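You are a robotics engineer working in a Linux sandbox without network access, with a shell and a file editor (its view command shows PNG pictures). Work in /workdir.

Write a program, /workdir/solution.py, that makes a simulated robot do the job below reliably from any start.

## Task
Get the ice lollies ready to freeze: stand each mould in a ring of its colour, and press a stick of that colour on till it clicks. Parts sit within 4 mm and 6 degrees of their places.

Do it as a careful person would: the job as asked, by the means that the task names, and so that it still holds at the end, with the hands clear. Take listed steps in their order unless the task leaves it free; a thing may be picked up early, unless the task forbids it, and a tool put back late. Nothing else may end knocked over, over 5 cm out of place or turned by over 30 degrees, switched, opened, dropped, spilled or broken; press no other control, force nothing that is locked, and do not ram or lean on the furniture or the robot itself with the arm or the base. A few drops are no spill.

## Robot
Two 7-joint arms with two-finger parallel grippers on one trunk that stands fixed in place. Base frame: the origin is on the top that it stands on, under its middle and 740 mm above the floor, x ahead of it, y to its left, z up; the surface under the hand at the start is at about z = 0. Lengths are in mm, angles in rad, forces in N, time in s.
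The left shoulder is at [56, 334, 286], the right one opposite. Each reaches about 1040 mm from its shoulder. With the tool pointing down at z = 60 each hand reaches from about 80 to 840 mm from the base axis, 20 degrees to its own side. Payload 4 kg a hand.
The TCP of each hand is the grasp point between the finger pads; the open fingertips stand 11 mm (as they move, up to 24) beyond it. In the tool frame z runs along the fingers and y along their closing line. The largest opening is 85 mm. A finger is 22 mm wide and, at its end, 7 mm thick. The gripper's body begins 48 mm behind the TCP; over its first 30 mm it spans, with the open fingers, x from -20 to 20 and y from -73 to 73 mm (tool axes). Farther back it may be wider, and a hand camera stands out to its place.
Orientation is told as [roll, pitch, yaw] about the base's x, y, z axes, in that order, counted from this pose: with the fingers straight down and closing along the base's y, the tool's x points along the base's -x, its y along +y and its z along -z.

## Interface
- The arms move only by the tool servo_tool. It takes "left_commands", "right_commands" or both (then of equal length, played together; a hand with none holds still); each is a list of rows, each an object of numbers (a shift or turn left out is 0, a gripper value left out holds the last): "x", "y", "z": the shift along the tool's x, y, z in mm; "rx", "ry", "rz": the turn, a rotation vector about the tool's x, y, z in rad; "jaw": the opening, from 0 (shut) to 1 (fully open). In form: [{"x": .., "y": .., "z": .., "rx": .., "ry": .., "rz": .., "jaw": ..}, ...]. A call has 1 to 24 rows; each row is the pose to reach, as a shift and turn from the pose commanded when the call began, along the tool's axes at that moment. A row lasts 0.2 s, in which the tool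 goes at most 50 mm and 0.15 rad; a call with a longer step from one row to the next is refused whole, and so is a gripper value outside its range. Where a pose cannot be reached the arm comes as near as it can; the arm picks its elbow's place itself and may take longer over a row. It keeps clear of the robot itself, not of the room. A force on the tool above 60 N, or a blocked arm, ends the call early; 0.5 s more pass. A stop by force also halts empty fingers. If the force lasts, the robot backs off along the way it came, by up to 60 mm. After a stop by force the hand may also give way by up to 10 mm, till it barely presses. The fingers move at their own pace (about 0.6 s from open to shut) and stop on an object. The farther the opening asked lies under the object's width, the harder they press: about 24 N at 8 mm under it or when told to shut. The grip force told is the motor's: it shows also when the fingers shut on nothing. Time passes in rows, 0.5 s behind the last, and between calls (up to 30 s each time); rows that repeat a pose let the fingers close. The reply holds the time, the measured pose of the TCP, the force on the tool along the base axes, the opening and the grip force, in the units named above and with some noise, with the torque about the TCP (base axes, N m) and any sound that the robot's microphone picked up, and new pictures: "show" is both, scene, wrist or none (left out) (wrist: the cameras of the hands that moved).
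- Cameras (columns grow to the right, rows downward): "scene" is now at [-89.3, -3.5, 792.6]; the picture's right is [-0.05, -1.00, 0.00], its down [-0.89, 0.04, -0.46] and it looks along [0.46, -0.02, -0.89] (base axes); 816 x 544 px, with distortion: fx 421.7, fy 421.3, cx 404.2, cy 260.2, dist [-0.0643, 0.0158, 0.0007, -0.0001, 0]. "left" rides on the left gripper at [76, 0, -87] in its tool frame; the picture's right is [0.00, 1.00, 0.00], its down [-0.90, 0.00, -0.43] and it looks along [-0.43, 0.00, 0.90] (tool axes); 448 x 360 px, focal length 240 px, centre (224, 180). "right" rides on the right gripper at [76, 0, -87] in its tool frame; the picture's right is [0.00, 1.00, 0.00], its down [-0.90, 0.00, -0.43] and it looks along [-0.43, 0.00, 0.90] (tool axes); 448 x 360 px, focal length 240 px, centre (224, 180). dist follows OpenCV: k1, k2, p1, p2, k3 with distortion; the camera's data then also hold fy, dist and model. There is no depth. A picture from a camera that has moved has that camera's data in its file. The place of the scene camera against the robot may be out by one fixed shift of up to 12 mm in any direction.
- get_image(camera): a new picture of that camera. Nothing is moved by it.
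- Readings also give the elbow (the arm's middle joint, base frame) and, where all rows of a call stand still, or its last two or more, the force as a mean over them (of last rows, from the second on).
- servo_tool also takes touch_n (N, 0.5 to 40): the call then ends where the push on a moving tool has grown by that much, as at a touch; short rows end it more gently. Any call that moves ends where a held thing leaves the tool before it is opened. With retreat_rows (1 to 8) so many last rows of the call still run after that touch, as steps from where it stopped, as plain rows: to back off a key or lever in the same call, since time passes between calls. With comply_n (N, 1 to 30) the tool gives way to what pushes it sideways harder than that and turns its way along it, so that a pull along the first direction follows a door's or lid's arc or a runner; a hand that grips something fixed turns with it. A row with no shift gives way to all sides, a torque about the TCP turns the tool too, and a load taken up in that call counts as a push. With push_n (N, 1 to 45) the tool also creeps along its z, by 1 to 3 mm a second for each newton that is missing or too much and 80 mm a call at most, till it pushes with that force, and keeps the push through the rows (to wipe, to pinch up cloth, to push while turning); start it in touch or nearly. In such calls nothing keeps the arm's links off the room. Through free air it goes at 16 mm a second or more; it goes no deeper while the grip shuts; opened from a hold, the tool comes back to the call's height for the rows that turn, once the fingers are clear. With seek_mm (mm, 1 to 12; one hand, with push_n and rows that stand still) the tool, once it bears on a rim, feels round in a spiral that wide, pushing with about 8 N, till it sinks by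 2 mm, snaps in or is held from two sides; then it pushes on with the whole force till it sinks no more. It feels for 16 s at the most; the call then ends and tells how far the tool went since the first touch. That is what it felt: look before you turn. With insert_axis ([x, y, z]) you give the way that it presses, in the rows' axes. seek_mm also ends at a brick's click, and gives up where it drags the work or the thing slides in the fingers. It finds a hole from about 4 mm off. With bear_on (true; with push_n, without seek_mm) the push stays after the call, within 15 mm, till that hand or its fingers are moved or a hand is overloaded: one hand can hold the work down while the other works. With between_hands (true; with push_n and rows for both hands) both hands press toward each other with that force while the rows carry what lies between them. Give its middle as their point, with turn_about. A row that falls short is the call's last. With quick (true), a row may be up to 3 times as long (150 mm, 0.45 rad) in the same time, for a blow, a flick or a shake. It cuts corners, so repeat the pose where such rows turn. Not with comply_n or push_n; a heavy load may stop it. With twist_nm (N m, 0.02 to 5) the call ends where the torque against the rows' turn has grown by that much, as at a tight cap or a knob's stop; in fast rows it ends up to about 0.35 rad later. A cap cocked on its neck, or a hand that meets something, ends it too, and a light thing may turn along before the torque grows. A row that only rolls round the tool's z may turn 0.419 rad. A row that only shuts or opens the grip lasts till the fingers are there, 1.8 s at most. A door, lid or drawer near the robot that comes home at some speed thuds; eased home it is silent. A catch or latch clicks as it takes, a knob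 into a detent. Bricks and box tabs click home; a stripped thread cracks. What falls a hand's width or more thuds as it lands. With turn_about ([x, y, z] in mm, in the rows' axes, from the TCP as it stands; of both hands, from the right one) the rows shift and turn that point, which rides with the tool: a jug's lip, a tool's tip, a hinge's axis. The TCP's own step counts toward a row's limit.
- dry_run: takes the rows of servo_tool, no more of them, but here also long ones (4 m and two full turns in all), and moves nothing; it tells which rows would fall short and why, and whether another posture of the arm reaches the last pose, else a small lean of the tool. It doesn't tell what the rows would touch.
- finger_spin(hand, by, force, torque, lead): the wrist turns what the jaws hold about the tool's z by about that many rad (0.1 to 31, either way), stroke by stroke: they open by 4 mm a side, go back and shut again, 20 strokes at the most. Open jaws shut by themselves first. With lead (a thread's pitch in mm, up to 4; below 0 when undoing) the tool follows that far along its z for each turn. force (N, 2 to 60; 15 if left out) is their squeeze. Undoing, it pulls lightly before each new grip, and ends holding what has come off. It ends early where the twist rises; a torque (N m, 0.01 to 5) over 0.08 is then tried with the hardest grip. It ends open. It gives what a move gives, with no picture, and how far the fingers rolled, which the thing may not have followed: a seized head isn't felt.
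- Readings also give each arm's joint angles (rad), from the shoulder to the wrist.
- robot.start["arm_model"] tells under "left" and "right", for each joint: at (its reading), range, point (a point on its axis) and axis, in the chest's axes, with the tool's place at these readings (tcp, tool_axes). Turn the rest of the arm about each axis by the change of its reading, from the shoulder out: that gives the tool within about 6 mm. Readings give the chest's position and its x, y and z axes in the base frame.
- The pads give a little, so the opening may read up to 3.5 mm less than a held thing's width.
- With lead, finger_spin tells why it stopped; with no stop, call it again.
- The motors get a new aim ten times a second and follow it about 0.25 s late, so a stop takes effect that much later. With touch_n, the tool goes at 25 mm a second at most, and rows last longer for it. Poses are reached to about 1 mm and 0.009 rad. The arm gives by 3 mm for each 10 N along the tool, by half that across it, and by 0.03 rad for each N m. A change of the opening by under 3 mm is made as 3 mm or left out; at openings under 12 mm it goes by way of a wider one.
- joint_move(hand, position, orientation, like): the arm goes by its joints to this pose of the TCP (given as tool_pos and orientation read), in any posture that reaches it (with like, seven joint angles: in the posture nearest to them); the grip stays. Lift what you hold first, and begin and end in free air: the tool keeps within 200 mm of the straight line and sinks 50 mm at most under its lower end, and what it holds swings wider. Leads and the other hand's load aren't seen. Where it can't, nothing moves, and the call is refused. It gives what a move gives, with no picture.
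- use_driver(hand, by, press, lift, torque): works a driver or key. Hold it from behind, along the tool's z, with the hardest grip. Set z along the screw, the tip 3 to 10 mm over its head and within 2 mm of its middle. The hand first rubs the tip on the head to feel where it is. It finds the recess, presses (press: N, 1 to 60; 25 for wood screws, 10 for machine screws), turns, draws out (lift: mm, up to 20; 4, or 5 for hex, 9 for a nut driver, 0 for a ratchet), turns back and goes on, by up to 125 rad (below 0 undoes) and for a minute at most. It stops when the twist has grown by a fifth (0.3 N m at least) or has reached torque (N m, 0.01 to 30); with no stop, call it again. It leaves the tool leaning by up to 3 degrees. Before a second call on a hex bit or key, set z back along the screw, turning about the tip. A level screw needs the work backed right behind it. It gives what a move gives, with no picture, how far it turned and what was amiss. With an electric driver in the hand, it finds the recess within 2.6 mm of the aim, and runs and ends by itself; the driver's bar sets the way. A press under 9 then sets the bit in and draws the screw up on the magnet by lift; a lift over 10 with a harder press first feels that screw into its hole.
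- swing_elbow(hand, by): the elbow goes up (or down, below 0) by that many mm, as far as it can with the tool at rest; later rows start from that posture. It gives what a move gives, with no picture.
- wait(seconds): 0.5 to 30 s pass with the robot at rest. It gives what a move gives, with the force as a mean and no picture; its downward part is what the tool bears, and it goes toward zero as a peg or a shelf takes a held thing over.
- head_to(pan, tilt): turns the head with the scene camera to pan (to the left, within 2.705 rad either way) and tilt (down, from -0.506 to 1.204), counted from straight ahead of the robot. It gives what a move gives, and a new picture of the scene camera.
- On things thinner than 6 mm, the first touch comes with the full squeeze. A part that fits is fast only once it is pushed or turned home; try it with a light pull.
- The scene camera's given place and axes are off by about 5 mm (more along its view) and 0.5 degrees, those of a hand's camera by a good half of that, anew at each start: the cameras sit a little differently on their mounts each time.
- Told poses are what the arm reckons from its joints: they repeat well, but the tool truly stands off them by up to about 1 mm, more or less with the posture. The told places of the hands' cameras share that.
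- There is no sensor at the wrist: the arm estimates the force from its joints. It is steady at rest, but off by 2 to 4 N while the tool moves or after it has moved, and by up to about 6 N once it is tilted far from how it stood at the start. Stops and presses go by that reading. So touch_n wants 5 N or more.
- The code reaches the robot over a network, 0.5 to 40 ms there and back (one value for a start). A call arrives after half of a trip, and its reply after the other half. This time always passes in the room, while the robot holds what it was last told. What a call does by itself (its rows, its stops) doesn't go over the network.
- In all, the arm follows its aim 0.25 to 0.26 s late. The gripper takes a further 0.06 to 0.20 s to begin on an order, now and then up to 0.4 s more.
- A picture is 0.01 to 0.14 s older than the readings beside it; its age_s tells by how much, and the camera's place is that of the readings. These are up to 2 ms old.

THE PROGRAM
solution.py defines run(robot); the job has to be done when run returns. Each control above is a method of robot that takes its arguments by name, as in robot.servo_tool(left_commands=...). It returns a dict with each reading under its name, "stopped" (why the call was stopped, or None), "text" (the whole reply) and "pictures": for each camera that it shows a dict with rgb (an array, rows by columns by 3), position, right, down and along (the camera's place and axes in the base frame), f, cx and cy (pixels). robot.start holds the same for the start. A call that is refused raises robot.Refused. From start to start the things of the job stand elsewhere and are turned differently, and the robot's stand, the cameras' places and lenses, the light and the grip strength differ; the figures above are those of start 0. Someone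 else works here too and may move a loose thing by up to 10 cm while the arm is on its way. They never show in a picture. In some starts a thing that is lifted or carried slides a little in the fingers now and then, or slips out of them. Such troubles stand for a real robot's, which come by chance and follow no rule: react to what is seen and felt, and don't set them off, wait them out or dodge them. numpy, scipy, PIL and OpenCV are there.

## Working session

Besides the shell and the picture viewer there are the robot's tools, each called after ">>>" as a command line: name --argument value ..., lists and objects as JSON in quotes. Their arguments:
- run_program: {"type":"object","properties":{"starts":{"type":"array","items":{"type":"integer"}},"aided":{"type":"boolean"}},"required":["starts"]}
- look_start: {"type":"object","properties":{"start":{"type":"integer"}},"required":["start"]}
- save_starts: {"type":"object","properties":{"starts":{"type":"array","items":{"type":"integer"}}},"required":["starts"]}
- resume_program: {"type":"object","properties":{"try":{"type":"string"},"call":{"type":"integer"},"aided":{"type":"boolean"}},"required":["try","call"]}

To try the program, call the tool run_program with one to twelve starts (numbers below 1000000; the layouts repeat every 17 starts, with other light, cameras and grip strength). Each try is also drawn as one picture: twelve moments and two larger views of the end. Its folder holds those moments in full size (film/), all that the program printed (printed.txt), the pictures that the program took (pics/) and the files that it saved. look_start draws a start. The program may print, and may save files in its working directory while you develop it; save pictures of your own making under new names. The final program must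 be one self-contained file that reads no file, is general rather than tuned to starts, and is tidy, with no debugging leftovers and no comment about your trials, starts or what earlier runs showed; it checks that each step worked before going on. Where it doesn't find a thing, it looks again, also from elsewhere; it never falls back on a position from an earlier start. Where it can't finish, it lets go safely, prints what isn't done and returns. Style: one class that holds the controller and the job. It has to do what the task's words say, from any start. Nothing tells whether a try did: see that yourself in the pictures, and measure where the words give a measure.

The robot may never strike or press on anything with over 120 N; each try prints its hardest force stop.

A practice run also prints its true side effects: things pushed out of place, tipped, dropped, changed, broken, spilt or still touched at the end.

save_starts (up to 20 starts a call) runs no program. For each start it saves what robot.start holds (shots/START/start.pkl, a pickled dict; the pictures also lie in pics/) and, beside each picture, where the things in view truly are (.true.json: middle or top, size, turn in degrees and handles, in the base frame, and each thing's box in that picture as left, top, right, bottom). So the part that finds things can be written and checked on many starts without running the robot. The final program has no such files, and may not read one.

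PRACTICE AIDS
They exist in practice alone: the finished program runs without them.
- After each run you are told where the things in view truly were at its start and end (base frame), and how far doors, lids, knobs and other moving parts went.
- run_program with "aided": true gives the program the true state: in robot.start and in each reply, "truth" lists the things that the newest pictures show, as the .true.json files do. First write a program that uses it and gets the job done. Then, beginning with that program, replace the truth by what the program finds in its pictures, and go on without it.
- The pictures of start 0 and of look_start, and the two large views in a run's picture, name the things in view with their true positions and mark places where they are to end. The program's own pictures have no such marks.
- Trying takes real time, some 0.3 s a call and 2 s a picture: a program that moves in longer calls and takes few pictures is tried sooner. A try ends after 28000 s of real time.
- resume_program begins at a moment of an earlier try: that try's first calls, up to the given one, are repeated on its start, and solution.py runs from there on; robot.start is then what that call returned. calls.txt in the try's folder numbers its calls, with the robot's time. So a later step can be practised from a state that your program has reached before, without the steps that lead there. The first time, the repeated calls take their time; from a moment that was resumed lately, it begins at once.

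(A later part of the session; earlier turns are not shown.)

```bash
cd /workdir; ls; wc -l src/* solution.py; cat dev/build.sh
```

```text
dev
pics
runs
shots
solution.py
src
start0
    74 src/00_head.py
    18 src/05_init.py
    79 src/10_geom.py
   321 src/20_vision.py
   125 src/30_things.py
   195 src/35_world.py
   135 src/40_arm.py
   274 src/50_plan.py
   125 src/60_move.py
   337 src/70_job.py
  1824 solution.py
  3507 total
#!/bin/bash
cd /workdir; cat src/*.py > dev/core.py
if [ "$1" = final ]; then cp dev/core.py solution.py; elif [ "$1" = debug ]; then cat dev/core.py dev/harness.py > solution.py; fi
```

```bash
cd /workdir; cat src/00_head.py src/05_init.py src/10_geom.py
```

```text
"""Stand six ice-lolly moulds in the rings of their colours and click a stick onto each.

Lengths are in mm and angles in rad, in the robot's base frame. Moulds and sticks are solids
of revolution, told by a point p and an axis u. A mould's point is the middle of its mouth,
a stick's the middle of the underside of its lid, and u points up when they are in place.
A step that does not work raises RuntimeError; the job then looks again and plans anew.
"""
import contextlib
import heapq
import itertools
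from types import SimpleNamespace

import cv2
import numpy as np
from scipy.spatial.transform import Rotation

UP = np.array([0.0, 0.0, 1.0])
TOOL_DOWN = np.diag([-1.0, 1.0, -1.0])
HANDS = ("left", "right")
OTHER = {"left": "right", "right": "left"}
KINDS = ("mould", "stick")
COLOURS = ("green", "purple", "orange")

# Solids are stacks of frusta: (from, to, radius at from, radius at to) along the axis.
RIM, BODY, JUICE = (-8.0, 0.0, 19.5, 19.5), (-80.0, -8.0, 12.0, 16.3), (-78.0, -13.0, 11.0, 15.0)
BLADE, PLUG, LID = (-59.0, -7.0, 3.3, 3.3), (-7.0, 0.0, 12.6, 13.7), (0.0, 5.0, 22.0, 23.2)
HANDLE, HANDLE_END = (5.0, 31.0, 6.9, 6.9), (31.0, 36.3, 6.9, 5.2)
RING = (0.0, 0.0, 28.0, 28.0)
SOLID = {"mould": (RIM, BODY), "stick": (BLADE, PLUG, LID, HANDLE, HANDLE_END)}
# The parts whose colour shows: of any thing, and of one that stands upright on or in something.
COLOURED = {"mould": (RIM, JUICE), "stick": SOLID["stick"]}
COLOURED_TOP = {"mould": (RIM,), "stick": (PLUG, LID, HANDLE, HANDLE_END)}
# How things rest: kind, slope of the axis, height of the point over the table, over the stand and over
# the holder, and how unusual that is. A lying stick rests on its lid's edge, and on neither end or on one.
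RESTS = (("stick", np.pi / 2, (None, 64.0, 68.0), -0.06),
         ("mould", np.pi / 2, (80.0, 85.0, 140.0), 0.0),
         ("stick", 0.0, (23.0, 73.0, 83.0), 0.0),
         ("stick", 0.32, (22.0, 72.0, 82.0), 0.04),
         ("stick", -0.48, (22.5, 72.5, 82.5), 0.04),
         ("mould", 0.104, (20.2, 70.2, 80.2), 0.06),
         ("stick", -np.pi / 2, (37.0, None, 97.0), 0.08))

RING_PLACES = np.array([(x, y) for y in (-35.0, 35.0) for x in (-70.0, 0.0, 70.0)])
STAND_SIZE = np.array([220.0, 144.0, 50.0])
SEAT_HEIGHT = 85.0
TABLE_MIDDLE, TABLE_SIZE = np.array([410.0, 0.0]), np.array([1000.0, 1400.0])
HOLDER_SIZE = np.array([200.0, 130.0, 60.0])
LEAFLET_WIDTH, LEAFLET_LENGTH, LEAFLET_LEAN = 420.0, 305.0, 0.52

# The parts that can be gripped. A stick held by its blade has to be laid down and taken again.
GRIP_WIDTH = {"rim": 39.0, "handle": 14.0, "blade": 7.0}
# For each part: the opening, how far behind the fingertips the axis crosses the pads, and a cost.
GRIP_SETTINGS = {"rim": ((58.0, 20.0, 0), (49.0, 20.0, 8)),
                 "handle": ((36.0, 12.0, 0), (24.0, 8.0, 8)),
                 "blade": ((24.0, 9.0, 0), (16.0, 6.0, 8))}
LYING_RIM_SETTINGS = ((58.0, 10.0, 0), (49.0, 8.0, 8))
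# Costs of the angles, in degrees, between the fingers and the axis; below 0 the camera is on the low side.
UPRIGHT_TILTS = {0: 0, -15: 2, 15: 2, -30: 4, 30: 4, -45: 7, 45: 7}
LYING_TILTS = {"rim": {-45: 0, 45: 0, -30: 1, 30: 1, -60: 3, 60: 3, -75: 8, 75: 8},
               "handle": {-45: 0, -30: 1, -60: 4, 45: 7, 60: 8, -72: 8, 72: 11, -85: 12, 85: 14},
               "blade": {-85: 0, 85: 0, -110: 1, 110: 1, -65: 3, 65: 3, -135: 4, 135: 4}}
REGRIP_COST = 26.0
FULL_OPENING, RELEASE_OPENING = 85.0, 58.0

# The arms travel above everything on the table, and come straight down by LIFT to work.
TRAVEL_FLOOR, LIFT = 125.0, 150.0
# Clearances count in comfortable margins; this share of one is the least that is accepted.
TIGHT = 0.35

PLAN_ORIGIN, PLAN_STEP, PLAN_CELLS = np.array([-200.0, -900.0]), 5.0, (270, 360)


class LollyJob:
    """The controller and the job."""

    def __init__(self, robot):
        self.robot = robot
        self.state = robot.start
        self.arms = {hand: self.read_arm(hand) for hand in HANDS}
        self.head = np.array(robot.start["pictures"]["scene"]["position"], float)
        self.balance = {camera: self.table_chroma(picture["rgb"])
                        for camera, picture in robot.start["pictures"].items()}
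        self.correction = {camera: np.zeros(6) for camera in self.balance}
        self.cells = np.column_stack(self.grid(*map(np.arange, PLAN_CELLS))) * PLAN_STEP + PLAN_ORIGIN
        self.doubt = np.ones(len(self.cells))
        self.stand = self.ring_colours = self.holder = self.leaflet = self.wall = None
        self.covariances = {}
        self.things = []
        self.load = None
        self.clicks = 0
        self.rings_in_doubt = False
        self.random = np.random.default_rng(0)
    # ------------------------------------------------------------------ geometry

    @staticmethod
    def unit(v):
        return v / np.maximum(np.linalg.norm(v, axis=-1, keepdims=True), 1e-9)

    @staticmethod
    def turn(vector):
        """Rotation matrices of rotation vectors."""
        return Rotation.from_rotvec(vector).as_matrix()

    @staticmethod
    def grid(*values):
        """Every combination of the values, one array for each argument."""
        return [axis.ravel() for axis in np.meshgrid(*values, indexing="ij")]

    @staticmethod
    def heading(yaw, slope=0.0):
        yaw, slope = np.broadcast_arrays(yaw, slope)
        return np.stack([np.cos(yaw) * np.cos(slope), np.sin(yaw) * np.cos(slope), np.sin(slope)], -1)

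    @staticmethod
    def depth_below(kind, u):
        """How far a solid reaches below its point when its axis is u."""
        rise = np.asarray(u)[..., 2]
        flat = np.sqrt(np.maximum(1 - rise ** 2, 0))
        return np.max([part[2 + end] * flat - part[end] * rise for part in SOLID[kind] for end in (0, 1)], axis=0)

    @staticmethod
    def variances(*spreads):
        """The covariance of independent parameters."""
        return np.diag(np.square(np.hstack(spreads).astype(float)))

    @staticmethod
    def merge(old, old_covariance, new, new_covariance):
        """Join two estimates and their covariances; if they cannot both be right, the new one counts."""
        weight = np.linalg.inv(old_covariance + new_covariance)
        if (new - old) @ weight @ (new - old) > 14:
            return new, new_covariance
        return old + old_covariance @ weight @ (new - old), old_covariance @ weight @ new_covariance

    def ring_centres(self, stand):
        """The six rings of a stand at (x, y, yaw)."""
        local = np.column_stack([RING_PLACES, np.full(6, STAND_SIZE[2])])
        return local @ self.turn(stand[2] * UP).T + [stand[0], stand[1], 0]

    @staticmethod
    def is_over(place, size, points):
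        """Which points lie over the footprint of a box that stands at (x, y, yaw)."""
        x, y, cos, sin = points[..., 0] - place[0], points[..., 1] - place[1], np.cos(place[2]), np.sin(place[2])
        return (np.abs(x * cos + y * sin) < size[0] / 2) & (np.abs(y * cos - x * sin) < size[1] / 2)

    def box(self, place, size, margin=0.0):
        """Centre, axes and half sizes of a box that stands at (x, y, yaw)."""
        return np.array([place[0], place[1], size[2] / 2]), self.turn(place[2] * UP), size / 2 + margin

    def leaflet_box(self, margin=0.0):
        axes = self.turn(self.leaflet[2] * UP) @ self.turn([0, LEAFLET_LEAN, 0])
        half = np.array([50, LEAFLET_WIDTH / 2, LEAFLET_LENGTH / 2])
        return np.array([*self.leaflet[:2], 0]) + axes @ (half * [1, 0, 1]), axes, half + margin

    def furniture(self):
        """Place and size of the stand and the holder, as far as they have been found."""
        return [(place, size) for place, size in ((self.stand, STAND_SIZE), (self.holder, HOLDER_SIZE))
                if place is not None]

    def floor_under(self, points):
        """Height of what carries a thing at these points: table, stand or holder."""
        return np.max([size[2] * self.is_over(place, size, points) for place, size in self.furniture()], axis=0)

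    def on_table(self, points, margin):
        return (np.abs(points[..., :2] - TABLE_MIDDLE) < TABLE_SIZE / 2 - margin).all(-1) & (self.before_wall(points) > margin)

    def before_wall(self, points):
        """How far points lie on our side of the wall."""
        if self.wall is None:
            return np.full(points.shape[:-1], np.inf)
        return (self.wall[:2] - points[..., :2]) @ self.heading(self.wall[2])[:2]
```

```bash
cd /workdir; cat src/20_vision.py
```

```text
    # ------------------------------------------------------------------ pictures

    @staticmethod
    def chroma(rgb):
        """Log ratios red/green and blue/green, which do not depend on the brightness."""
        level = np.log(rgb.astype(np.float32) + 8)
        return level[..., 0] - level[..., 1], level[..., 2] - level[..., 1]

    def table_chroma(self, rgb):
        """The commonest yellowish chroma of a picture: the table, as this camera renders it."""
        red, blue = self.chroma(cv2.blur(rgb, (3, 3)))
        usable = (rgb.max(2) > 90) & (rgb.max(2) < 252)
        counts, reds, blues = np.histogram2d(red[usable], blue[usable], (50, 50), ((-0.2, 0.3), (-0.7, -0.2)))
        i, j = np.unravel_index(cv2.GaussianBlur(counts, (0, 0), 1.5).argmax(), counts.shape)
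        return reds[i] + 0.005, blues[j] + 0.005

    def make_view(self, camera, picture):
        """A picture with its corrected camera and, per colour, a map of how much each pixel has it."""
        rgb = picture["rgb"]
        red, blue = self.chroma(rgb)
        red, blue = red - self.balance[camera][0], blue - self.balance[camera][1]
        maps = {"green": (-red - 0.1 * blue) / 0.38,
                "purple": np.minimum((red + 0.03) / 0.3, blue / 0.85),
                "orange": np.minimum((red - 0.1) / 0.3, (red - 0.6 * blue - 0.1) / 0.6),
                "wood": np.minimum(red, 0.36 - red + 0.5 * blue) / 0.12 * (blue < 0.3)}
        maps = {name: np.clip(value, 0, 1).astype(np.float32) for name, value in maps.items()}
        maps["coloured"] = np.max([maps[colour] for colour in COLOURS], axis=0)
        red, blue = cv2.blur(red, (3, 3)), cv2.blur(blue, (3, 3))
        glare = rgb.max(2) > 250
        table = (red > -0.12) & (red < 0.055) & (blue > -0.2) & (blue < np.where(glare, 0.27, 0.13))
        white = ~table & (blue > 0.13) & (red < 0.06) & (rgb.max(2) > 90)
        maps["white"] = (1 + white.astype(np.float32) - table) / 2
        axes = Rotation.from_matrix([picture["right"], picture["down"], picture["along"]]).as_matrix()
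        view = SimpleNamespace(
            camera=camera, fingers=self.finger_boxes(camera) if camera in HANDS else [],
            rgb=rgb.astype(np.float32), maps=maps, shape=rgb.shape[:2],
            told=(np.array(picture["position"], float), axes),
            focal=np.array([picture["f"], picture.get("fy", picture["f"])]),
            centre=np.array([picture["cx"], picture["cy"]]) - 0.5,
            lens=np.array(picture.get("dist", np.zeros(5)), float))
        self.mount(view, self.correction[camera])
        view.robot = self.robot_mask(view) & ~table & (maps["coloured"] < 0.4)
        return view

    def mount(self, view, correction):
        """Set a view's camera to its told place plus a shift and turn along its own axes."""
        position, axes = view.told
        view.eye = position + correction[:3] @ axes
        view.axes = self.turn(correction[3:]) @ axes

    @staticmethod
    def project(view, points):
        """Pixels of points; those behind the camera or far to its side land off the picture."""
        local = (points - view.eye) @ view.axes.T
        flat = np.clip(local[..., :2] / np.maximum(local[..., 2:], 1e-3), -3, 3)
        if view.lens.any():
            k1, k2, p1, p2, k3 = view.lens
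            x, y = flat[..., 0], flat[..., 1]
            r2 = np.minimum(x * x + y * y, 2.5)
            gain = 1 + r2 * (k1 + r2 * (k2 + r2 * k3))
            flat = np.stack([x * gain + 2 * p1 * x * y + p2 * (r2 + 2 * x * x),
                             y * gain + 2 * p2 * x * y + p1 * (r2 + 2 * y * y)], -1)
        return flat * view.focal + view.centre

    @staticmethod
    def scale(view, points):
        """Pixels per millimetre at points."""
        return view.focal[0] / np.linalg.norm(points - view.eye, axis=-1)

    @staticmethod
    def on_plane(view, pixels, height):
        """Where the rays of pixels meet a level plane; far away if they miss it."""
        flat = ((pixels - view.centre) / view.focal).reshape(-1, 1, 2)
        flat = cv2.undistortPoints(flat, np.eye(3), view.lens).reshape(-1, 2)
        rays = np.column_stack([flat, np.ones(len(flat))]) @ view.axes
        return view.eye + rays * (max(view.eye[2] - height, 1.0) / np.maximum(-rays[:, 2:], 1e-4))

    @staticmethod
    def sample(image, pixels, outside=0.0):
        """Interpolated values of an image at pixels."""
        count, width = pixels.size // 2, 512
        padded = np.zeros((count + width - count % width, 2), np.float32)
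        padded[:count] = pixels.reshape(-1, 2)
        values = cv2.remap(np.asarray(image, np.float32), padded.reshape(-1, width, 2), None, cv2.INTER_LINEAR,
                           borderMode=cv2.BORDER_CONSTANT, borderValue=(outside,) * 3)
        return values.reshape(len(padded), -1)[:count].reshape(pixels.shape[:-1] + image.shape[2:])

    def paint(self, view, mask, points):
        """Mark the convex hull of points in a mask."""
        points = points[(points - view.eye) @ view.axes[2] > 5]
        if len(points) > 2:
            hull = cv2.convexHull(np.round(self.project(view, points) * 8).astype(np.int32))
            cv2.fillConvexPoly(mask, hull, 1, shift=3)

    def paint_solid(self, view, mask, solid, p, u, margin):
        side = self.unit(np.cross(u, [0.31, 0.83, 0.47]))
        angles = np.linspace(0, 2 * np.pi, 20, endpoint=False)[:, None]
        circle = np.cos(angles) * side + np.sin(angles) * np.cross(u, side)
        for low, high, r_low, r_high in solid:
            self.paint(view, mask, np.vstack([p + (low - margin) * u + (r_low + margin) * circle,
                                              p + (high + margin) * u + (r_high + margin) * circle]))

    def paint_box(self, view, mask, box):
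        centre, axes, half = box
        corners = np.column_stack(self.grid(*[np.linspace(-1, 1, 5)] * 3))
        self.paint(view, mask, centre + (corners * half) @ axes.T)

    def robot_mask(self, view):
        """Where the robot may show in a view."""
        mask = np.zeros(view.shape, np.uint8)
        for centre, radius in zip(*self.robot_balls()):
            if (centre - view.eye) @ view.axes[2] > 0.7 * radius + 15:
                self.paint_solid(view, mask, ((-0.6 * radius, 0.6 * radius, radius, radius),), centre,
                                 self.unit(centre - view.eye), 5)
        return mask > 0

    # ------------------------------------------------------------------ outlines

    def outline(self, view, solid, p, u, spacing):
        """The outline of a solid in n poses: points, outward normals, and which are not inside it."""
        p, u = np.atleast_2d(p)[:, None], np.atleast_2d(u)[:, None]
        to_eye = view.eye - p
        height = (to_eye * u).sum(-1, keepdims=True)
        distance = np.maximum(np.linalg.norm(to_eye - height * u, axis=-1, keepdims=True), 1e-3)
        near = (to_eye - height * u) / distance
        frame = np.concatenate([near, np.cross(u, near), u], 1)
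        height, distance = height[:, 0], distance[:, 0]
        local, normals = [], []
        for low, high, r_low, r_high in solid:
            flare = (r_high - r_low) / (high - low) if high > low else 0.0
            graze = np.arccos(np.clip((r_low + flare * (height - low)) / distance, -1, 1))
            count = max(2, round(2.4 * r_high / spacing))
            arc = (2 * np.arange(count) + 1) / count - 1
            for s, r, faces in ((high, r_high, height > high), (low, r_low, height <= low)):
                angle = np.where(faces, np.pi + arc * (np.pi - graze), arc * graze)
                cos, sin, rise = np.cos(angle), np.sin(angle), s - height
                local.append(np.stack([r * cos, r * sin, np.full_like(cos, s)], -1))
                normals.append(np.stack([cos * rise, sin * rise, distance * cos - r], -1)
                               * np.where(rise < 0, -1, 1)[..., None])
            count = round((high - low) / spacing)
            s = np.tile(low + (high - low) * (np.arange(count) + 0.5) / max(count, 1), 2)
            angle, r = graze * np.repeat([1, -1], count), r_low + flare * (s - low)
            cos, sin = np.cos(angle), np.sin(angle)
            local.append(np.stack([r * cos, r * sin, s + 0 * cos], -1))
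            normals.append(np.stack([cos, sin, np.full_like(cos, -flare)], -1))
        local, normals = np.concatenate(local, 1), self.unit(np.concatenate(normals, 1))
        outer = np.ones(local.shape[:2], bool)
        if len(solid) > 1:
            x, y, z = np.moveaxis(local + 2.5 * normals, -1, 0)
            x, z = x - distance, z - height + 1e-6
            closest = height - z * distance * x / (x * x + y * y + 1e-9)
            for low, high, r_low, r_high in solid:
                s = np.clip(closest, low, high)
                share, r = (s - height) / z, r_low + (r_high - r_low) * (s - low) / (high - low)
                outer &= (distance + share * x) ** 2 + (share * y) ** 2 > r * r
        return p + local @ frame, normals @ frame, outer

    def in_front(self, view, points):
        """Which points are not hidden by the stand, the holder or the fingers before the camera."""
        clear = np.ones(points.shape[:-1], bool)
        for centre, axes, half in view.fingers + [self.box(*piece, -1.5) for piece in self.furniture()]:
            eye, ray = (view.eye - centre) @ axes, (points - view.eye) @ axes + 1e-9
            middle, extent = -eye / ray, np.abs(half / ray)
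            clear &= (middle - extent).max(-1) > np.minimum((middle + extent).min(-1), 1.0)
        return clear

    def flanks(self, view, points, normals):
        """The pixels just inside and just outside of outline points."""
        pixel = 1 / self.scale(view, points)[..., None]
        return self.project(view, points - 2.2 * normals), self.project(view, points + (1.8 + 0.8 * pixel) * normals)

    def in_sight(self, view, colour, points, inside, outside):
        """Which outline points can show an edge: not hidden, and not before something of the same colour."""
        return (self.in_front(view, points) * (1 - self.sample(view.hidden[colour], inside, 1.0))
                * (1 - self.sample(view.backdrop[colour], outside, 1.0)))

    def contrast(self, view, colour, solid, p, u, spacing=3.0):
        """For n poses: how well the colour fills the outline and stops at it, and the share in sight."""
        points, normals, outer = self.outline(view, solid, p, u, spacing)
        inside, outside = self.flanks(view, points, normals)
        sight = outer * self.in_sight(view, colour, points, inside, outside)
        step = self.sample(view.maps[colour], inside) - self.sample(view.maps[colour], outside)
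        step = (0.75 * np.clip(step / 0.4, -1, 1) + 0.25 * step) * sight
        return step.sum(1) / (sight.sum(1) + 0.06 * outer.sum(1)), sight.sum(1) / outer.sum(1)

    def find_edges(self, view, colour, pixels, normals, reach):
        """How far along its normal from each pixel the colour ends, and how clearly."""
        offsets = np.arange(-reach - 1.5, reach + 1.51, 0.5)
        profile = self.sample(view.maps[colour], pixels[:, None] + offsets[:, None] * normals[:, None], np.nan)
        drop = np.nan_to_num(profile[:, :-6] - profile[:, 6:])
        offsets = offsets[3:-3]
        best = (np.minimum(drop, 0.3 + drop / 2) * (1 - 0.35 * (offsets / reach) ** 2)).argmax(1)
        across = offsets[best][:, None] + np.linspace(-2, 2, 9)
        rgb = self.sample(view.rgb, pixels[:, None] + across[..., None] * normals[:, None])
        change = rgb[:, :1] - rgb[:, -1:]
        share = np.clip(((rgb - rgb[:, -1:]) * change).sum(-1) / ((change ** 2).sum(-1) + 1), 0, 1)
        return across[:, 0] + 0.5 * (share.sum(1) - 0.5), drop[np.arange(len(best)), best]

    def fit(self, outlines, start, covariance, reach):
        """Move parameters from an uncertain start until their outlines lie on colour edges.

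        outlines(parameters) lists (view, colour, points, normals, usable), one entry a view. Each view
        may also shift and swell its edges a little. Returns the parameters, their new covariance and
        the share of the usable points that an edge supports.
        """
        basis, count = np.linalg.cholesky(covariance), len(start)
        x = np.zeros(count + 3 * len(outlines(start)))
        for search in (reach, reach, reach / 2, reach / 4, 0):
            values, rows = start + basis @ x[:count], []
            nudged = [[self.project(view, points) for view, _, points, _, _ in outlines(values + 0.01 * column)]
                      for column in basis.T]
            for k, (view, colour, points, normals, usable) in enumerate(outlines(values)):
                pixels, scale = self.project(view, points), self.scale(view, points.mean(0))
                normals = self.unit(self.project(view, points + 0.5 * normals) - pixels)
                noise, own = np.hypot(0.6, 0.5 * scale), slice(count + 3 * k, count + 3 * k + 3)
                rates = np.zeros((len(points), len(x)))
                rates[:, :count] = np.column_stack([((moved[k] - pixels) * normals).sum(1) / 0.01 for moved in nudged])
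                rates[:, own] = noise * np.column_stack([1.3 * normals, np.full(len(points), 0.4)])
                pixels = pixels + (rates[:, own] @ x[own])[:, None] * normals
                width = np.ceil(max(2.5 * noise, search * scale))
                error, clarity = self.find_edges(view, colour, pixels, normals, width)
                weight = usable * np.clip((clarity - 0.12) / 0.2, 0, 1)
                rows.append((rates / noise, error / noise, np.full(len(error), width / noise), usable, weight,
                             weight / max(weight.sum() / 40, 1)))
            rates, errors, widths, usable, weights, shares = map(np.concatenate, zip(*rows))
            step = np.zeros(len(x))
            for softness in (1.0, 0.5, 0.25, 0.25):
                trust = shares / (1 + ((errors - rates @ step) / np.maximum(softness * widths, 1.5)) ** 2) ** 2
                information = rates.T @ (trust[:, None] * rates) + np.eye(len(x))
                step = np.linalg.solve(information, rates.T @ (trust * errors) - x)
            x = x + step
        support = (weights * (np.abs(errors - rates @ step) < 1.5)).sum() / (usable.sum() + 3)
        return start + basis @ x[:count], basis @ np.linalg.inv(information)[:count, :count] @ basis.T, support

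    def solid_outline(self, view, colour, solid, p, u):
        """The entry for fit of a solid in a view."""
        points, normals, outer = (part[0] for part in self.outline(view, solid, p, self.unit(u), 2.0))
        usable = outer * self.in_sight(view, colour, points, *self.flanks(view, points, normals))
        return view, colour, points, normals, usable

    def stand_outline(self, view, stand):
        """The entry for fit of the stand's rings in a view."""
        points, normals, _ = self.outline(view, (RING,), self.ring_centres(stand), np.tile(UP, (6, 1)), 3.5)
        points, normals = points.reshape(-1, 3), normals.reshape(-1, 3)
        return view, "coloured", points, normals, 1 - self.sample(view.covered, self.project(view, points), 1.0)

    def holder_outline(self, view, holder):
        """The entry for fit of those edges of the holder's top that are turned away from the camera."""
        centre, axes, half = self.box(holder, HOLDER_SIZE)
        side, along = self.grid(np.arange(4) * np.pi / 2, np.linspace(-0.9, 0.9, 25))
        normals = self.heading(side)
        points = centre + ((normals + along[:, None] * np.cross(UP, normals) + UP) * half) @ axes.T
        normals = normals @ axes.T
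        free = 1 - self.sample(view.covered | (view.maps["coloured"] > 0.5), self.project(view, points), 1.0)
        return view, "wood", points, normals, free * (((points - view.eye) * normals).sum(1) > 0)

    # ------------------------------------------------------------------ furniture

    def plan_view(self, view, name, height):
        """A map of a view laid on a level plane, from -1 to 1; 0 where the view does not show the plane."""
        pixels = self.project(view, np.column_stack([self.cells, np.full(len(self.cells), height)]))
        return self.sample((2 * view.maps[name] - 1) * ~view.robot, pixels).reshape(PLAN_CELLS)

    def match(self, plan, pattern, radius, yaws):
        """The (x, y, yaw) at which pattern(x, y) agrees best with a plan view, and how well (up to 1)."""
        span = np.arange(-radius, radius + 1, PLAN_STEP)
        x, y = np.meshgrid(span, span, indexing="ij")

        def best_at(yaw):
            kernel = pattern(x * np.cos(yaw) + y * np.sin(yaw), y * np.cos(yaw) - x * np.sin(yaw))
            kernel = (kernel / np.abs(kernel).sum()).astype(np.float32)
            _, score, _, (j, i) = cv2.minMaxLoc(cv2.filter2D(plan, -1, kernel, borderType=cv2.BORDER_CONSTANT))
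            return score, *(PLAN_ORIGIN + PLAN_STEP * np.array([i, j])), yaw

        rough = max(map(best_at, yaws))[3]
        score, *place = max(map(best_at, rough + (yaws[1] - yaws[0]) * np.linspace(-0.75, 0.75, 7)))
        return np.array(place), score

    def find_leaflet(self, view):
        """Find the middle of the leaflet's lower edge and the wall behind it; each yaw points away from us."""
        def foot(x, y):
            beside = (np.abs(y) > LEAFLET_WIDTH / 2 + 15) & (np.abs(y) < LEAFLET_WIDTH / 2 + 55)
            return ((np.abs(y) < LEAFLET_WIDTH / 2) * (np.abs(x) < 30) * np.sign(x)
                    - 3.0 * beside * (x > -10) * (x < 30))

        def edge(x, y):
            return (np.abs(y) < 650) * (np.abs(x) < 30) * np.sign(x)

        plan = self.plan_view(view, "white", 0.0)
        leaflet, score = self.match(plan, foot, 270, np.arange(0, 2 * np.pi, 0.06))
        if score > 0.4:
            self.leaflet = leaflet
            behind = ((self.cells - leaflet[:2]) @ self.heading(leaflet[2])[:2] > 60).reshape(PLAN_CELLS)
            wall, score = self.match(plan * behind, edge, 660, leaflet[2] + np.arange(-0.3, 0.31, 0.04))
            self.wall = wall if score > 0.1 else leaflet + 195 * np.append(self.heading(leaflet[2])[:2], 0)

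    def find_holder(self, view):
        """Where the holder is, looked for anywhere in a view, or None."""
        def top(x, y):
            outside = np.maximum(np.abs(x) - HOLDER_SIZE[0] / 2, np.abs(y) - HOLDER_SIZE[1] / 2)
            return np.where(outside < 0, np.where(outside > -20, 1.0, 0.3), -1.0 * (outside < 20))

        holder, score = self.match(self.plan_view(view, "wood", HOLDER_SIZE[2]), top, 150, np.arange(0, np.pi, 0.08))
        return holder if score > 0.45 else None

    def find_stand(self, view):
        """Where the stand is, looked for anywhere in a view, or None."""
        def rings(x, y):
            radius = np.min([np.hypot(x - a, y - b) for a, b in RING_PLACES], axis=0)
            return 1.3 * (radius > 18) * (radius < 27) - 1.0 * (radius > 29) * (radius < 37)

        plan = self.plan_view(view, "coloured", STAND_SIZE[2])
        stand, score = self.match(plan, rings, 125, np.arange(0, np.pi, 0.06))
        if self.stand is not None:
            stand[2] += np.pi * round((self.stand[2] - stand[2]) / np.pi)
        return stand if score > 0.3 else None

    def read_ring_colours(self, view):
        band = self.ring_centres(self.stand)[:, None] + 23 * self.heading(np.arange(24) * np.pi / 12)
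        votes = [self.sample(view.maps[colour], self.project(view, band)).sum(1) for colour in COLOURS]
        self.ring_colours = np.array(COLOURS)[np.argmax(votes, axis=0)]
```

```bash
cd /workdir; cat src/30_things.py src/35_world.py
```

```text
    # ------------------------------------------------------------------ moulds and sticks

    def mark_known(self, view, but=()):
        """Mask what cannot be a loose thing: the robot, the leaflet, the rings and what is in them or in hand."""
        masks = {name: np.zeros(view.shape, np.uint8) for name in (*COLOURS, "leaflet")}
        slack = 4.0 if view.camera == "scene" else 2.0
        for thing in self.things:
            if not self.is_loose(thing) and not any(thing is other for other in but):
                self.paint_solid(view, masks[thing.colour], SOLID[thing.kind], thing.p, thing.u, slack)
        view.covered = np.any(list(masks.values()), axis=0) | view.robot
        if self.leaflet is not None:
            self.paint_box(view, masks["leaflet"], self.leaflet_box())
        for centre, colour in zip(self.ring_centres(self.stand), self.ring_colours):
            self.paint_solid(view, masks[colour], (RING,), centre, UP, slack)
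        view.hidden, view.backdrop, view.unexplained = {}, {}, {}
        for colour in COLOURS:
            shows, known = view.maps[colour], masks[colour] > 0
            view.hidden[colour] = ((view.covered | (view.maps["coloured"] > 0.6)) & (shows < 0.3)).astype(np.float32)
            view.backdrop[colour] = (known | (masks["leaflet"] * shows > 0.3)).astype(np.float32)
            view.unexplained[colour] = (shows > 0.55) & ~known & ~view.covered & (masks["leaflet"] == 0)

    @staticmethod
    def coloured_parts(kind, u):
        return (COLOURED_TOP if u[2] > 0.95 else COLOURED)[kind]

    def freedom(self, u, leaning):
        """How far a resting thing's point and axis may be from a guess, as a covariance."""
        if leaning:
            return self.variances([8.0] * 3, [0.25] * 3)
        level = np.cross(UP, u)
        swing, rock = np.append(np.zeros(3), 0.2 * level), np.append(np.zeros(3), 0.03 * np.cross(u, level))
        return self.variances(8.0, 8.0, 0.3, [0.004] * 3) + np.outer(swing, swing) + np.outer(rock, rock)

    def fit_solid(self, view, colour, solid, p, u, covariance, reach):
        """The point, axis, covariance, quality and share in sight of a solid that is fitted to a view."""
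        pose, covariance, support = self.fit(lambda x: [self.solid_outline(view, colour, solid, x[:3], x[3:])],
                                             np.append(p, u), covariance, reach)
        p, u = pose[:3], self.unit(pose[3:])
        step, sight = self.contrast(view, colour, solid, p, u)
        return SimpleNamespace(p=p, u=u, covariance=covariance, quality=(support + step[0]) / 2, sight=sight[0],
                               view=view, grain=1 / self.scale(view, p))

    def refit(self, view, thing, reach=8.0):
        """A copy of a resting thing, fitted to a view."""
        fitted = self.fit_solid(view, thing.colour, self.coloured_parts(thing.kind, thing.u), thing.p, thing.u,
                                self.freedom(thing.u, thing.leaning), reach)
        return SimpleNamespace(**vars(fitted), kind=thing.kind, colour=thing.colour, leaning=thing.leaning)

    def update(self, thing, fitted):
        """Join what was known of a thing with a new fit of it."""
        old = thing.covariance + self.variances([0.4] * 3, [0.004] * 3)
        pose, covariance = self.merge(np.append(thing.p, thing.u), old, np.append(fitted.p, fitted.u), fitted.covariance)
        vars(thing).update(vars(fitted), p=pose[:3], u=self.unit(pose[3:]), covariance=covariance,
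                           grain=min(thing.grain, fitted.grain))

    def silhouette(self, view, thing, margin):
        mask = np.zeros(view.shape, np.uint8)
        self.paint_solid(view, mask, SOLID[thing.kind], thing.p, thing.u, margin)
        return mask > 0

    def merit(self, view, thing, blob):
        """How good an account a fitted thing gives of a blob of colour."""
        shape = self.silhouette(view, thing, -0.5 * thing.grain) & (view.hidden[thing.colour] == 0)
        filled = np.minimum(view.maps[thing.colour][shape] / 0.25, 1).sum() / (shape.sum() + 1)
        return thing.quality * min(thing.sight / 0.75, 1) + 0.3 * shape[blob].mean() + 0.25 * filled

    def guess(self, view, colour, blob):
        """The resting mould or stick that best explains a blob of colour, or None."""
        pixels = np.argwhere(blob)[:, ::-1].astype(float)
        middle = self.on_plane(view, pixels.mean(0), 30.0)[0]
        scale = self.scale(view, middle)
        if len(pixels) < 130 * scale ** 2 or self.unit(view.eye - middle)[2] < 0.55 or not self.on_table(middle, -60):
            return None
        hull = cv2.fillConvexPoly(np.zeros(view.shape, np.uint8), cv2.convexHull(pixels.astype(np.int32)), 1)
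        thick = cv2.distanceTransform(blob.astype(np.uint8), cv2.DIST_L2, 3) > min(3.5 * scale, 6.0) - 0.5
        seeds = {"mould": np.argwhere(hull)[:, ::-1], "stick": np.argwhere(thick if thick.any() else blob)[:, ::-1]}
        guesses = []
        for kind, slope, heights, unusual in RESTS:
            if not self.at_large(kind, colour):
                continue
            axes = self.heading(np.arange(40 if abs(slope) < 1.5 else 1) * np.pi / 20, slope)
            spacing = max(3.5 if len(axes) > 1 else 2.0, np.sqrt(len(seeds[kind]) * len(axes) / 4000) / scale)
            for floor, height in zip((0.0, STAND_SIZE[2], HOLDER_SIZE[2]), heights):
                places = self.on_plane(view, seeds[kind].astype(float), height or 0.0)
                places = places[np.unique(np.round(places[:, :2] / spacing), axis=0, return_index=True)[1]]
                places = places[self.floor_under(places) == floor]
                if height is None or not len(places):
                    continue
                p, u = np.repeat(places, len(axes), 0), np.tile(axes, (len(places), 1))
                step, sight = self.contrast(view, colour, self.coloured_parts(kind, u[0]), p, u, 6.0)
                best = (step * np.minimum(sight / 0.6, 1)).argmax()
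                if step[best] > 0.25:
                    rough = SimpleNamespace(kind=kind, colour=colour, p=p[best], u=u[best], leaning=False)
                    thing = self.refit(view, rough, 6.0)
                    guesses.append((self.merit(view, thing, blob) - unusual - 0.06 * (floor > 0), thing))
        guesses.sort(key=lambda guess: -guess[0])
        if guesses and guesses[0][1].quality < 0.8 and scale > 0.7:
            for _, rough in guesses[:3]:
                thing = self.refit(view, SimpleNamespace(**{**vars(rough), "leaning": True}))
                guesses.append((self.merit(view, thing, blob) - 0.15, thing))
        best = max(guesses, key=lambda guess: guess[0], default=(0, None))[1]
        return best if best and best.quality * min(best.sight / 0.75, 1) > 0.68 else None

    def explain(self, view, thing):
        view.unexplained[thing.colour] &= ~self.silhouette(view, thing, 3.0)

    def detect(self, view):
        """The moulds and sticks that account for the colour still unexplained in a view."""
        found = []
        for colour in COLOURS:
            untried = np.ones(view.shape, bool)
            for _ in range(3):
                pending = (view.unexplained[colour] & untried).astype(np.uint8)
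                joined = cv2.morphologyEx(pending, cv2.MORPH_CLOSE, np.ones((3, 3)))
                _, labels, stats, _ = cv2.connectedComponentsWithStats(joined)
                for label in np.flatnonzero(stats[:, cv2.CC_STAT_AREA] > 25)[1:]:
                    blob = (labels == label) & view.unexplained[colour]
                    thing = self.guess(view, colour, blob) if blob.sum() > 20 else None
                    if thing is None or any(np.linalg.norm(thing.p - other.p) < 20 for other in found):
                        untried &= ~blob
                    else:
                        self.explain(view, thing)
                        found.append(thing)
        return found

    # ------------------------------------------------------------------ what is where

    def resting(self):
        return [thing for thing in self.things if not self.load or thing is not self.load.thing]

    def is_loose(self, thing):
        return thing.ring is None and not (self.load and thing is self.load.thing)

    def loose(self):
        return list(filter(self.is_loose, self.things))

    def seated(self, kind, ring):
        return next((thing for thing in self.things if thing.kind == kind and thing.ring == ring), None)

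    def seat(self, ring):
        """Where the point of a mould or stick belongs at a ring."""
        return np.append(self.ring_centres(self.stand)[ring, :2], SEAT_HEIGHT)

    def open_rings(self, thing):
        """The rings that are ready for a thing and have nothing else lying on them."""
        others = [(other.p, other.u, part) for other in self.loose() if other is not thing for part in SOLID[other.kind]]
        return [ring for ring in np.flatnonzero(self.ring_colours == thing.colour)
                if not self.seated(thing.kind, ring) and (thing.kind == "mould" or self.seated("mould", ring))
                and self.to_cylinders(self.seat(ring) - [[0, 0, 0], [0, 0, 25]], others).min() > 20]

    def surplus(self, kind, colour):
        """How many more things of a kind and colour are known than there are rings for."""
        known = sum(thing.kind == kind and thing.colour == colour for thing in self.things)
        return known - np.count_nonzero(self.ring_colours == colour)

    def at_large(self, kind, colour):
        """Whether a thing of a kind and colour can still be lying about."""
        return sum((thing.kind, thing.colour) == (kind, colour) for thing in self.things if not self.is_loose(thing)) < 2

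    def add(self, found, ring=None):
        self.things.append(SimpleNamespace(**vars(found), ring=ring, clicked=False, failures=0))

    def forget(self, thing):
        self.things = [other for other in self.things if other is not thing]

    def near(self, spot, radius):
        return np.linalg.norm(self.cells - spot[:2], axis=1) < radius

    def follow_load(self):
        """Put the thing in hand where the hand has it."""
        if self.load:
            p, R = self.pose(self.load.hand)
            self.load.thing.p, self.load.thing.u = p + R @ self.load.grip.p, R @ self.load.grip.u

    def take_view(self, camera):
        self.follow_load()
        return self.make_view(camera, self.robot.get_image(camera=camera)["pictures"][camera])

    def look(self, camera):
        """Take a picture and bring the furniture and the loose things up to date with it."""
        view = self.take_view(camera)
        self.mark_known(view)
        self.stand = self.track_piece(view, "stand", self.stand, self.stand_outline, self.find_stand)
        self.holder = self.track_piece(view, "holder", self.holder, self.holder_outline, self.find_holder)
        for thing in self.things:
            if thing.ring is not None:
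                thing.p = self.seat(thing.ring)
        self.track_things(view)
        return view

    def track_piece(self, view, name, place, outline, find):
        """The place of the stand or the holder, brought up to date with a view."""
        def in_view(place):
            return outline(view, place)[4].sum() > 35

        def fit(start):
            return self.fit(lambda x: [outline(view, x)], start, self.variances(8.0, 8.0, 0.08), 12.0)

        if place is not None:
            if not in_view(place):
                return place
            fitted, covariance, support = fit(place)
            if support > 0.5:
                old = self.covariances[name] + self.variances(0.3, 0.3, 0.002)
                place, self.covariances[name] = self.merge(place, old, fitted, covariance)
                return place
        start = find(view)
        if start is not None and in_view(start):
            fitted, covariance, support = fit(start)
            if support > 0.6 or place is None:
                place, self.covariances[name] = fitted, covariance
        return place

    def track_things(self, view):
        """Confirm the known things in a view, add the new ones, and forget those that have gone."""
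        self.mark_known(view)
        unsure = []
        for thing in self.loose():
            if self.contrast(view, thing.colour, self.coloured_parts(thing.kind, thing.u), thing.p, thing.u)[1] > 0.5:
                fitted = self.refit(view, thing)
                if fitted.quality < 0.8 or fitted.grain < 0.5 * thing.grain:
                    unsure.append((thing, fitted))
                    continue
                self.update(thing, fitted)
            self.explain(view, thing)
        for found in self.detect(view):
            shape = self.silhouette(view, found, 0.0)
            same = [(thing, fitted) for thing, fitted in unsure if thing.colour == found.colour
                    and thing.view is not view and self.silhouette(view, thing, 0.0)[shape].mean() > 0.3]
            if not same:
                self.add(found)
                continue
            thing, fitted = same[0]
            if found.quality > fitted.quality + np.interp(thing.grain / found.grain, (0.5, 1, 2), (0.2, 0.03, -0.05)):
                vars(thing).update(vars(found))
            else:
                self.update(thing, fitted)
        for thing, fitted in unsure:
            shape = self.silhouette(view, thing, 0.0) & (view.hidden[thing.colour] + view.backdrop[thing.colour] == 0)
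            if thing.view is view:
                continue
            if fitted.quality > 0.55:
                self.update(thing, fitted)
                self.explain(view, thing)
            elif (shape & view.unexplained[thing.colour]).sum() < 0.08 * shape.sum():
                self.forget(thing)
        points = np.column_stack([self.cells, np.full(len(self.cells), 25.0)])
        pixels = self.project(view, points)
        stray = cv2.erode(np.any(list(view.unexplained.values()), axis=0).astype(np.uint8), np.ones((3, 3)))
        self.doubt *= 1 - 0.9 * self.sample(~view.covered, pixels) * self.in_front(view, points)
        self.doubt += 40 * self.sample(stray, pixels)

    def read_ring(self, view, ring):
        """How many of mould and stick a view shows in a ring, or None if it cannot tell; and where their mouth is."""
        self.mark_known(view, but=[thing for thing in self.things if thing.ring == ring])
        mould, stick = (self.fit_solid(view, self.ring_colours[ring], solid, self.seat(ring), UP,
                                       self.variances(1.5, 1.5, play, [0.01] * 3), 4.0)
                        for solid, play in (((RIM,), 0.5), ((RIM, LID, HANDLE, HANDLE_END), 1.5)))
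        sight = min(mould.sight, stick.sight)
        if sight > 0.3 and stick.quality > max(mould.quality + 0.05, 0.6):
            return 2, stick.p
        if sight > 0.3 and mould.quality > max(stick.quality + 0.1, 0.7):
            return 1, mould.p
        return 0 if sight > 0.45 and max(mould.quality, stick.quality) < 0.2 else None, self.seat(ring)

    def settle_ring(self, ring, count):
        """Take it that a ring holds so many of mould and stick."""
        for kind, there in zip(KINDS, (count > 0, count > 1)):
            thing = self.seated(kind, ring)
            if thing and not there:
                self.forget(thing)
                self.doubt[self.near(thing.p, 200)] += 1
            elif there and not thing:
                self.things = [other for other in self.things if np.linalg.norm(other.p - self.seat(ring)) > 20
                               or not self.is_loose(other)]
                self.add(SimpleNamespace(kind=kind, colour=self.ring_colours[ring], p=self.seat(ring), u=UP), ring)

    def check_load(self):
        """Raise if the thing in hand is no longer between the fingers."""
        if self.load:
            hand, thing = self.load.hand, self.load.thing
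            if abs(self.gap(hand) + 1 - GRIP_WIDTH[self.load.grip.part]) > 4.5:
                self.load, self.rings_in_doubt = None, self.rings_in_doubt or self.load.lifted
                self.forget(thing)
                self.doubt[self.near(self.pose(hand)[0], 120)] += 5
                raise RuntimeError(f"the {thing.colour} {thing.kind} is not in the fingers")

    def refit_grip(self, view):
        """See how far a stick has slid and turned between the fingers, if the grip shows it from the side."""
        load, (p, R) = self.load, self.pose(self.load.hand)
        colour, solid, grip = load.thing.colour, SOLID["stick"], load.grip
        if grip.part != "handle" or grip.u[0] > -0.3:
            return

        def pose(x):
            u = np.sin(x[..., 2:]) * R[:, 0] - np.cos(x[..., 2:]) * R[:, 2]
            return p + x[..., :1] * R[:, 0] + x[..., 1:2] * R[:, 2] - grip.station * u, u

        def fit(start, covariance):
            x, covariance, support = self.fit(lambda x: [self.solid_outline(view, colour, solid, *pose(x))],
                                              start, covariance, 4.0)
            step, sight = self.contrast(view, colour, solid, *pose(x))
            return SimpleNamespace(x=x, covariance=covariance, quality=(support + step[0]) / 2, sight=sight[0])

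        self.mark_known(view, but=[load.thing])
        known = np.append((grip.p + grip.station * grip.u)[::2], np.arctan2(grip.u[0], -grip.u[2]))
        best = fit(known, load.covariance + self.variances(0.4, 0.4, 0.006))
        if best.quality < 0.8:
            slides = np.arange(-18.0, 19.0, 3.0)
            changes = np.column_stack(self.grid(slides, slides, np.linspace(-0.6, 0.6, 21)))
            step, sight = self.contrast(view, colour, solid, *pose(known + changes), 5.0)
            size = np.linalg.norm(changes / [20.0, 20.0, 0.6], axis=1)
            others = [fit(known + changes[k], self.variances(5.0, 5.0, 0.1))
                      for k in np.argsort(0.1 * size - step * np.minimum(sight / 0.6, 1))[:4]]
            others = [other for other in others if other.sight > 0.55 and other.quality > max(best.quality + 0.08, 0.8)]
            best = max(others, key=lambda other: other.quality, default=best)
        if best.quality > 0.65 and best.sight > 0.35:
            load.covariance, (load.thing.p, load.thing.u) = best.covariance, pose(best.x)
            grip.p, grip.u = (load.thing.p - p) @ R, load.thing.u @ R
```

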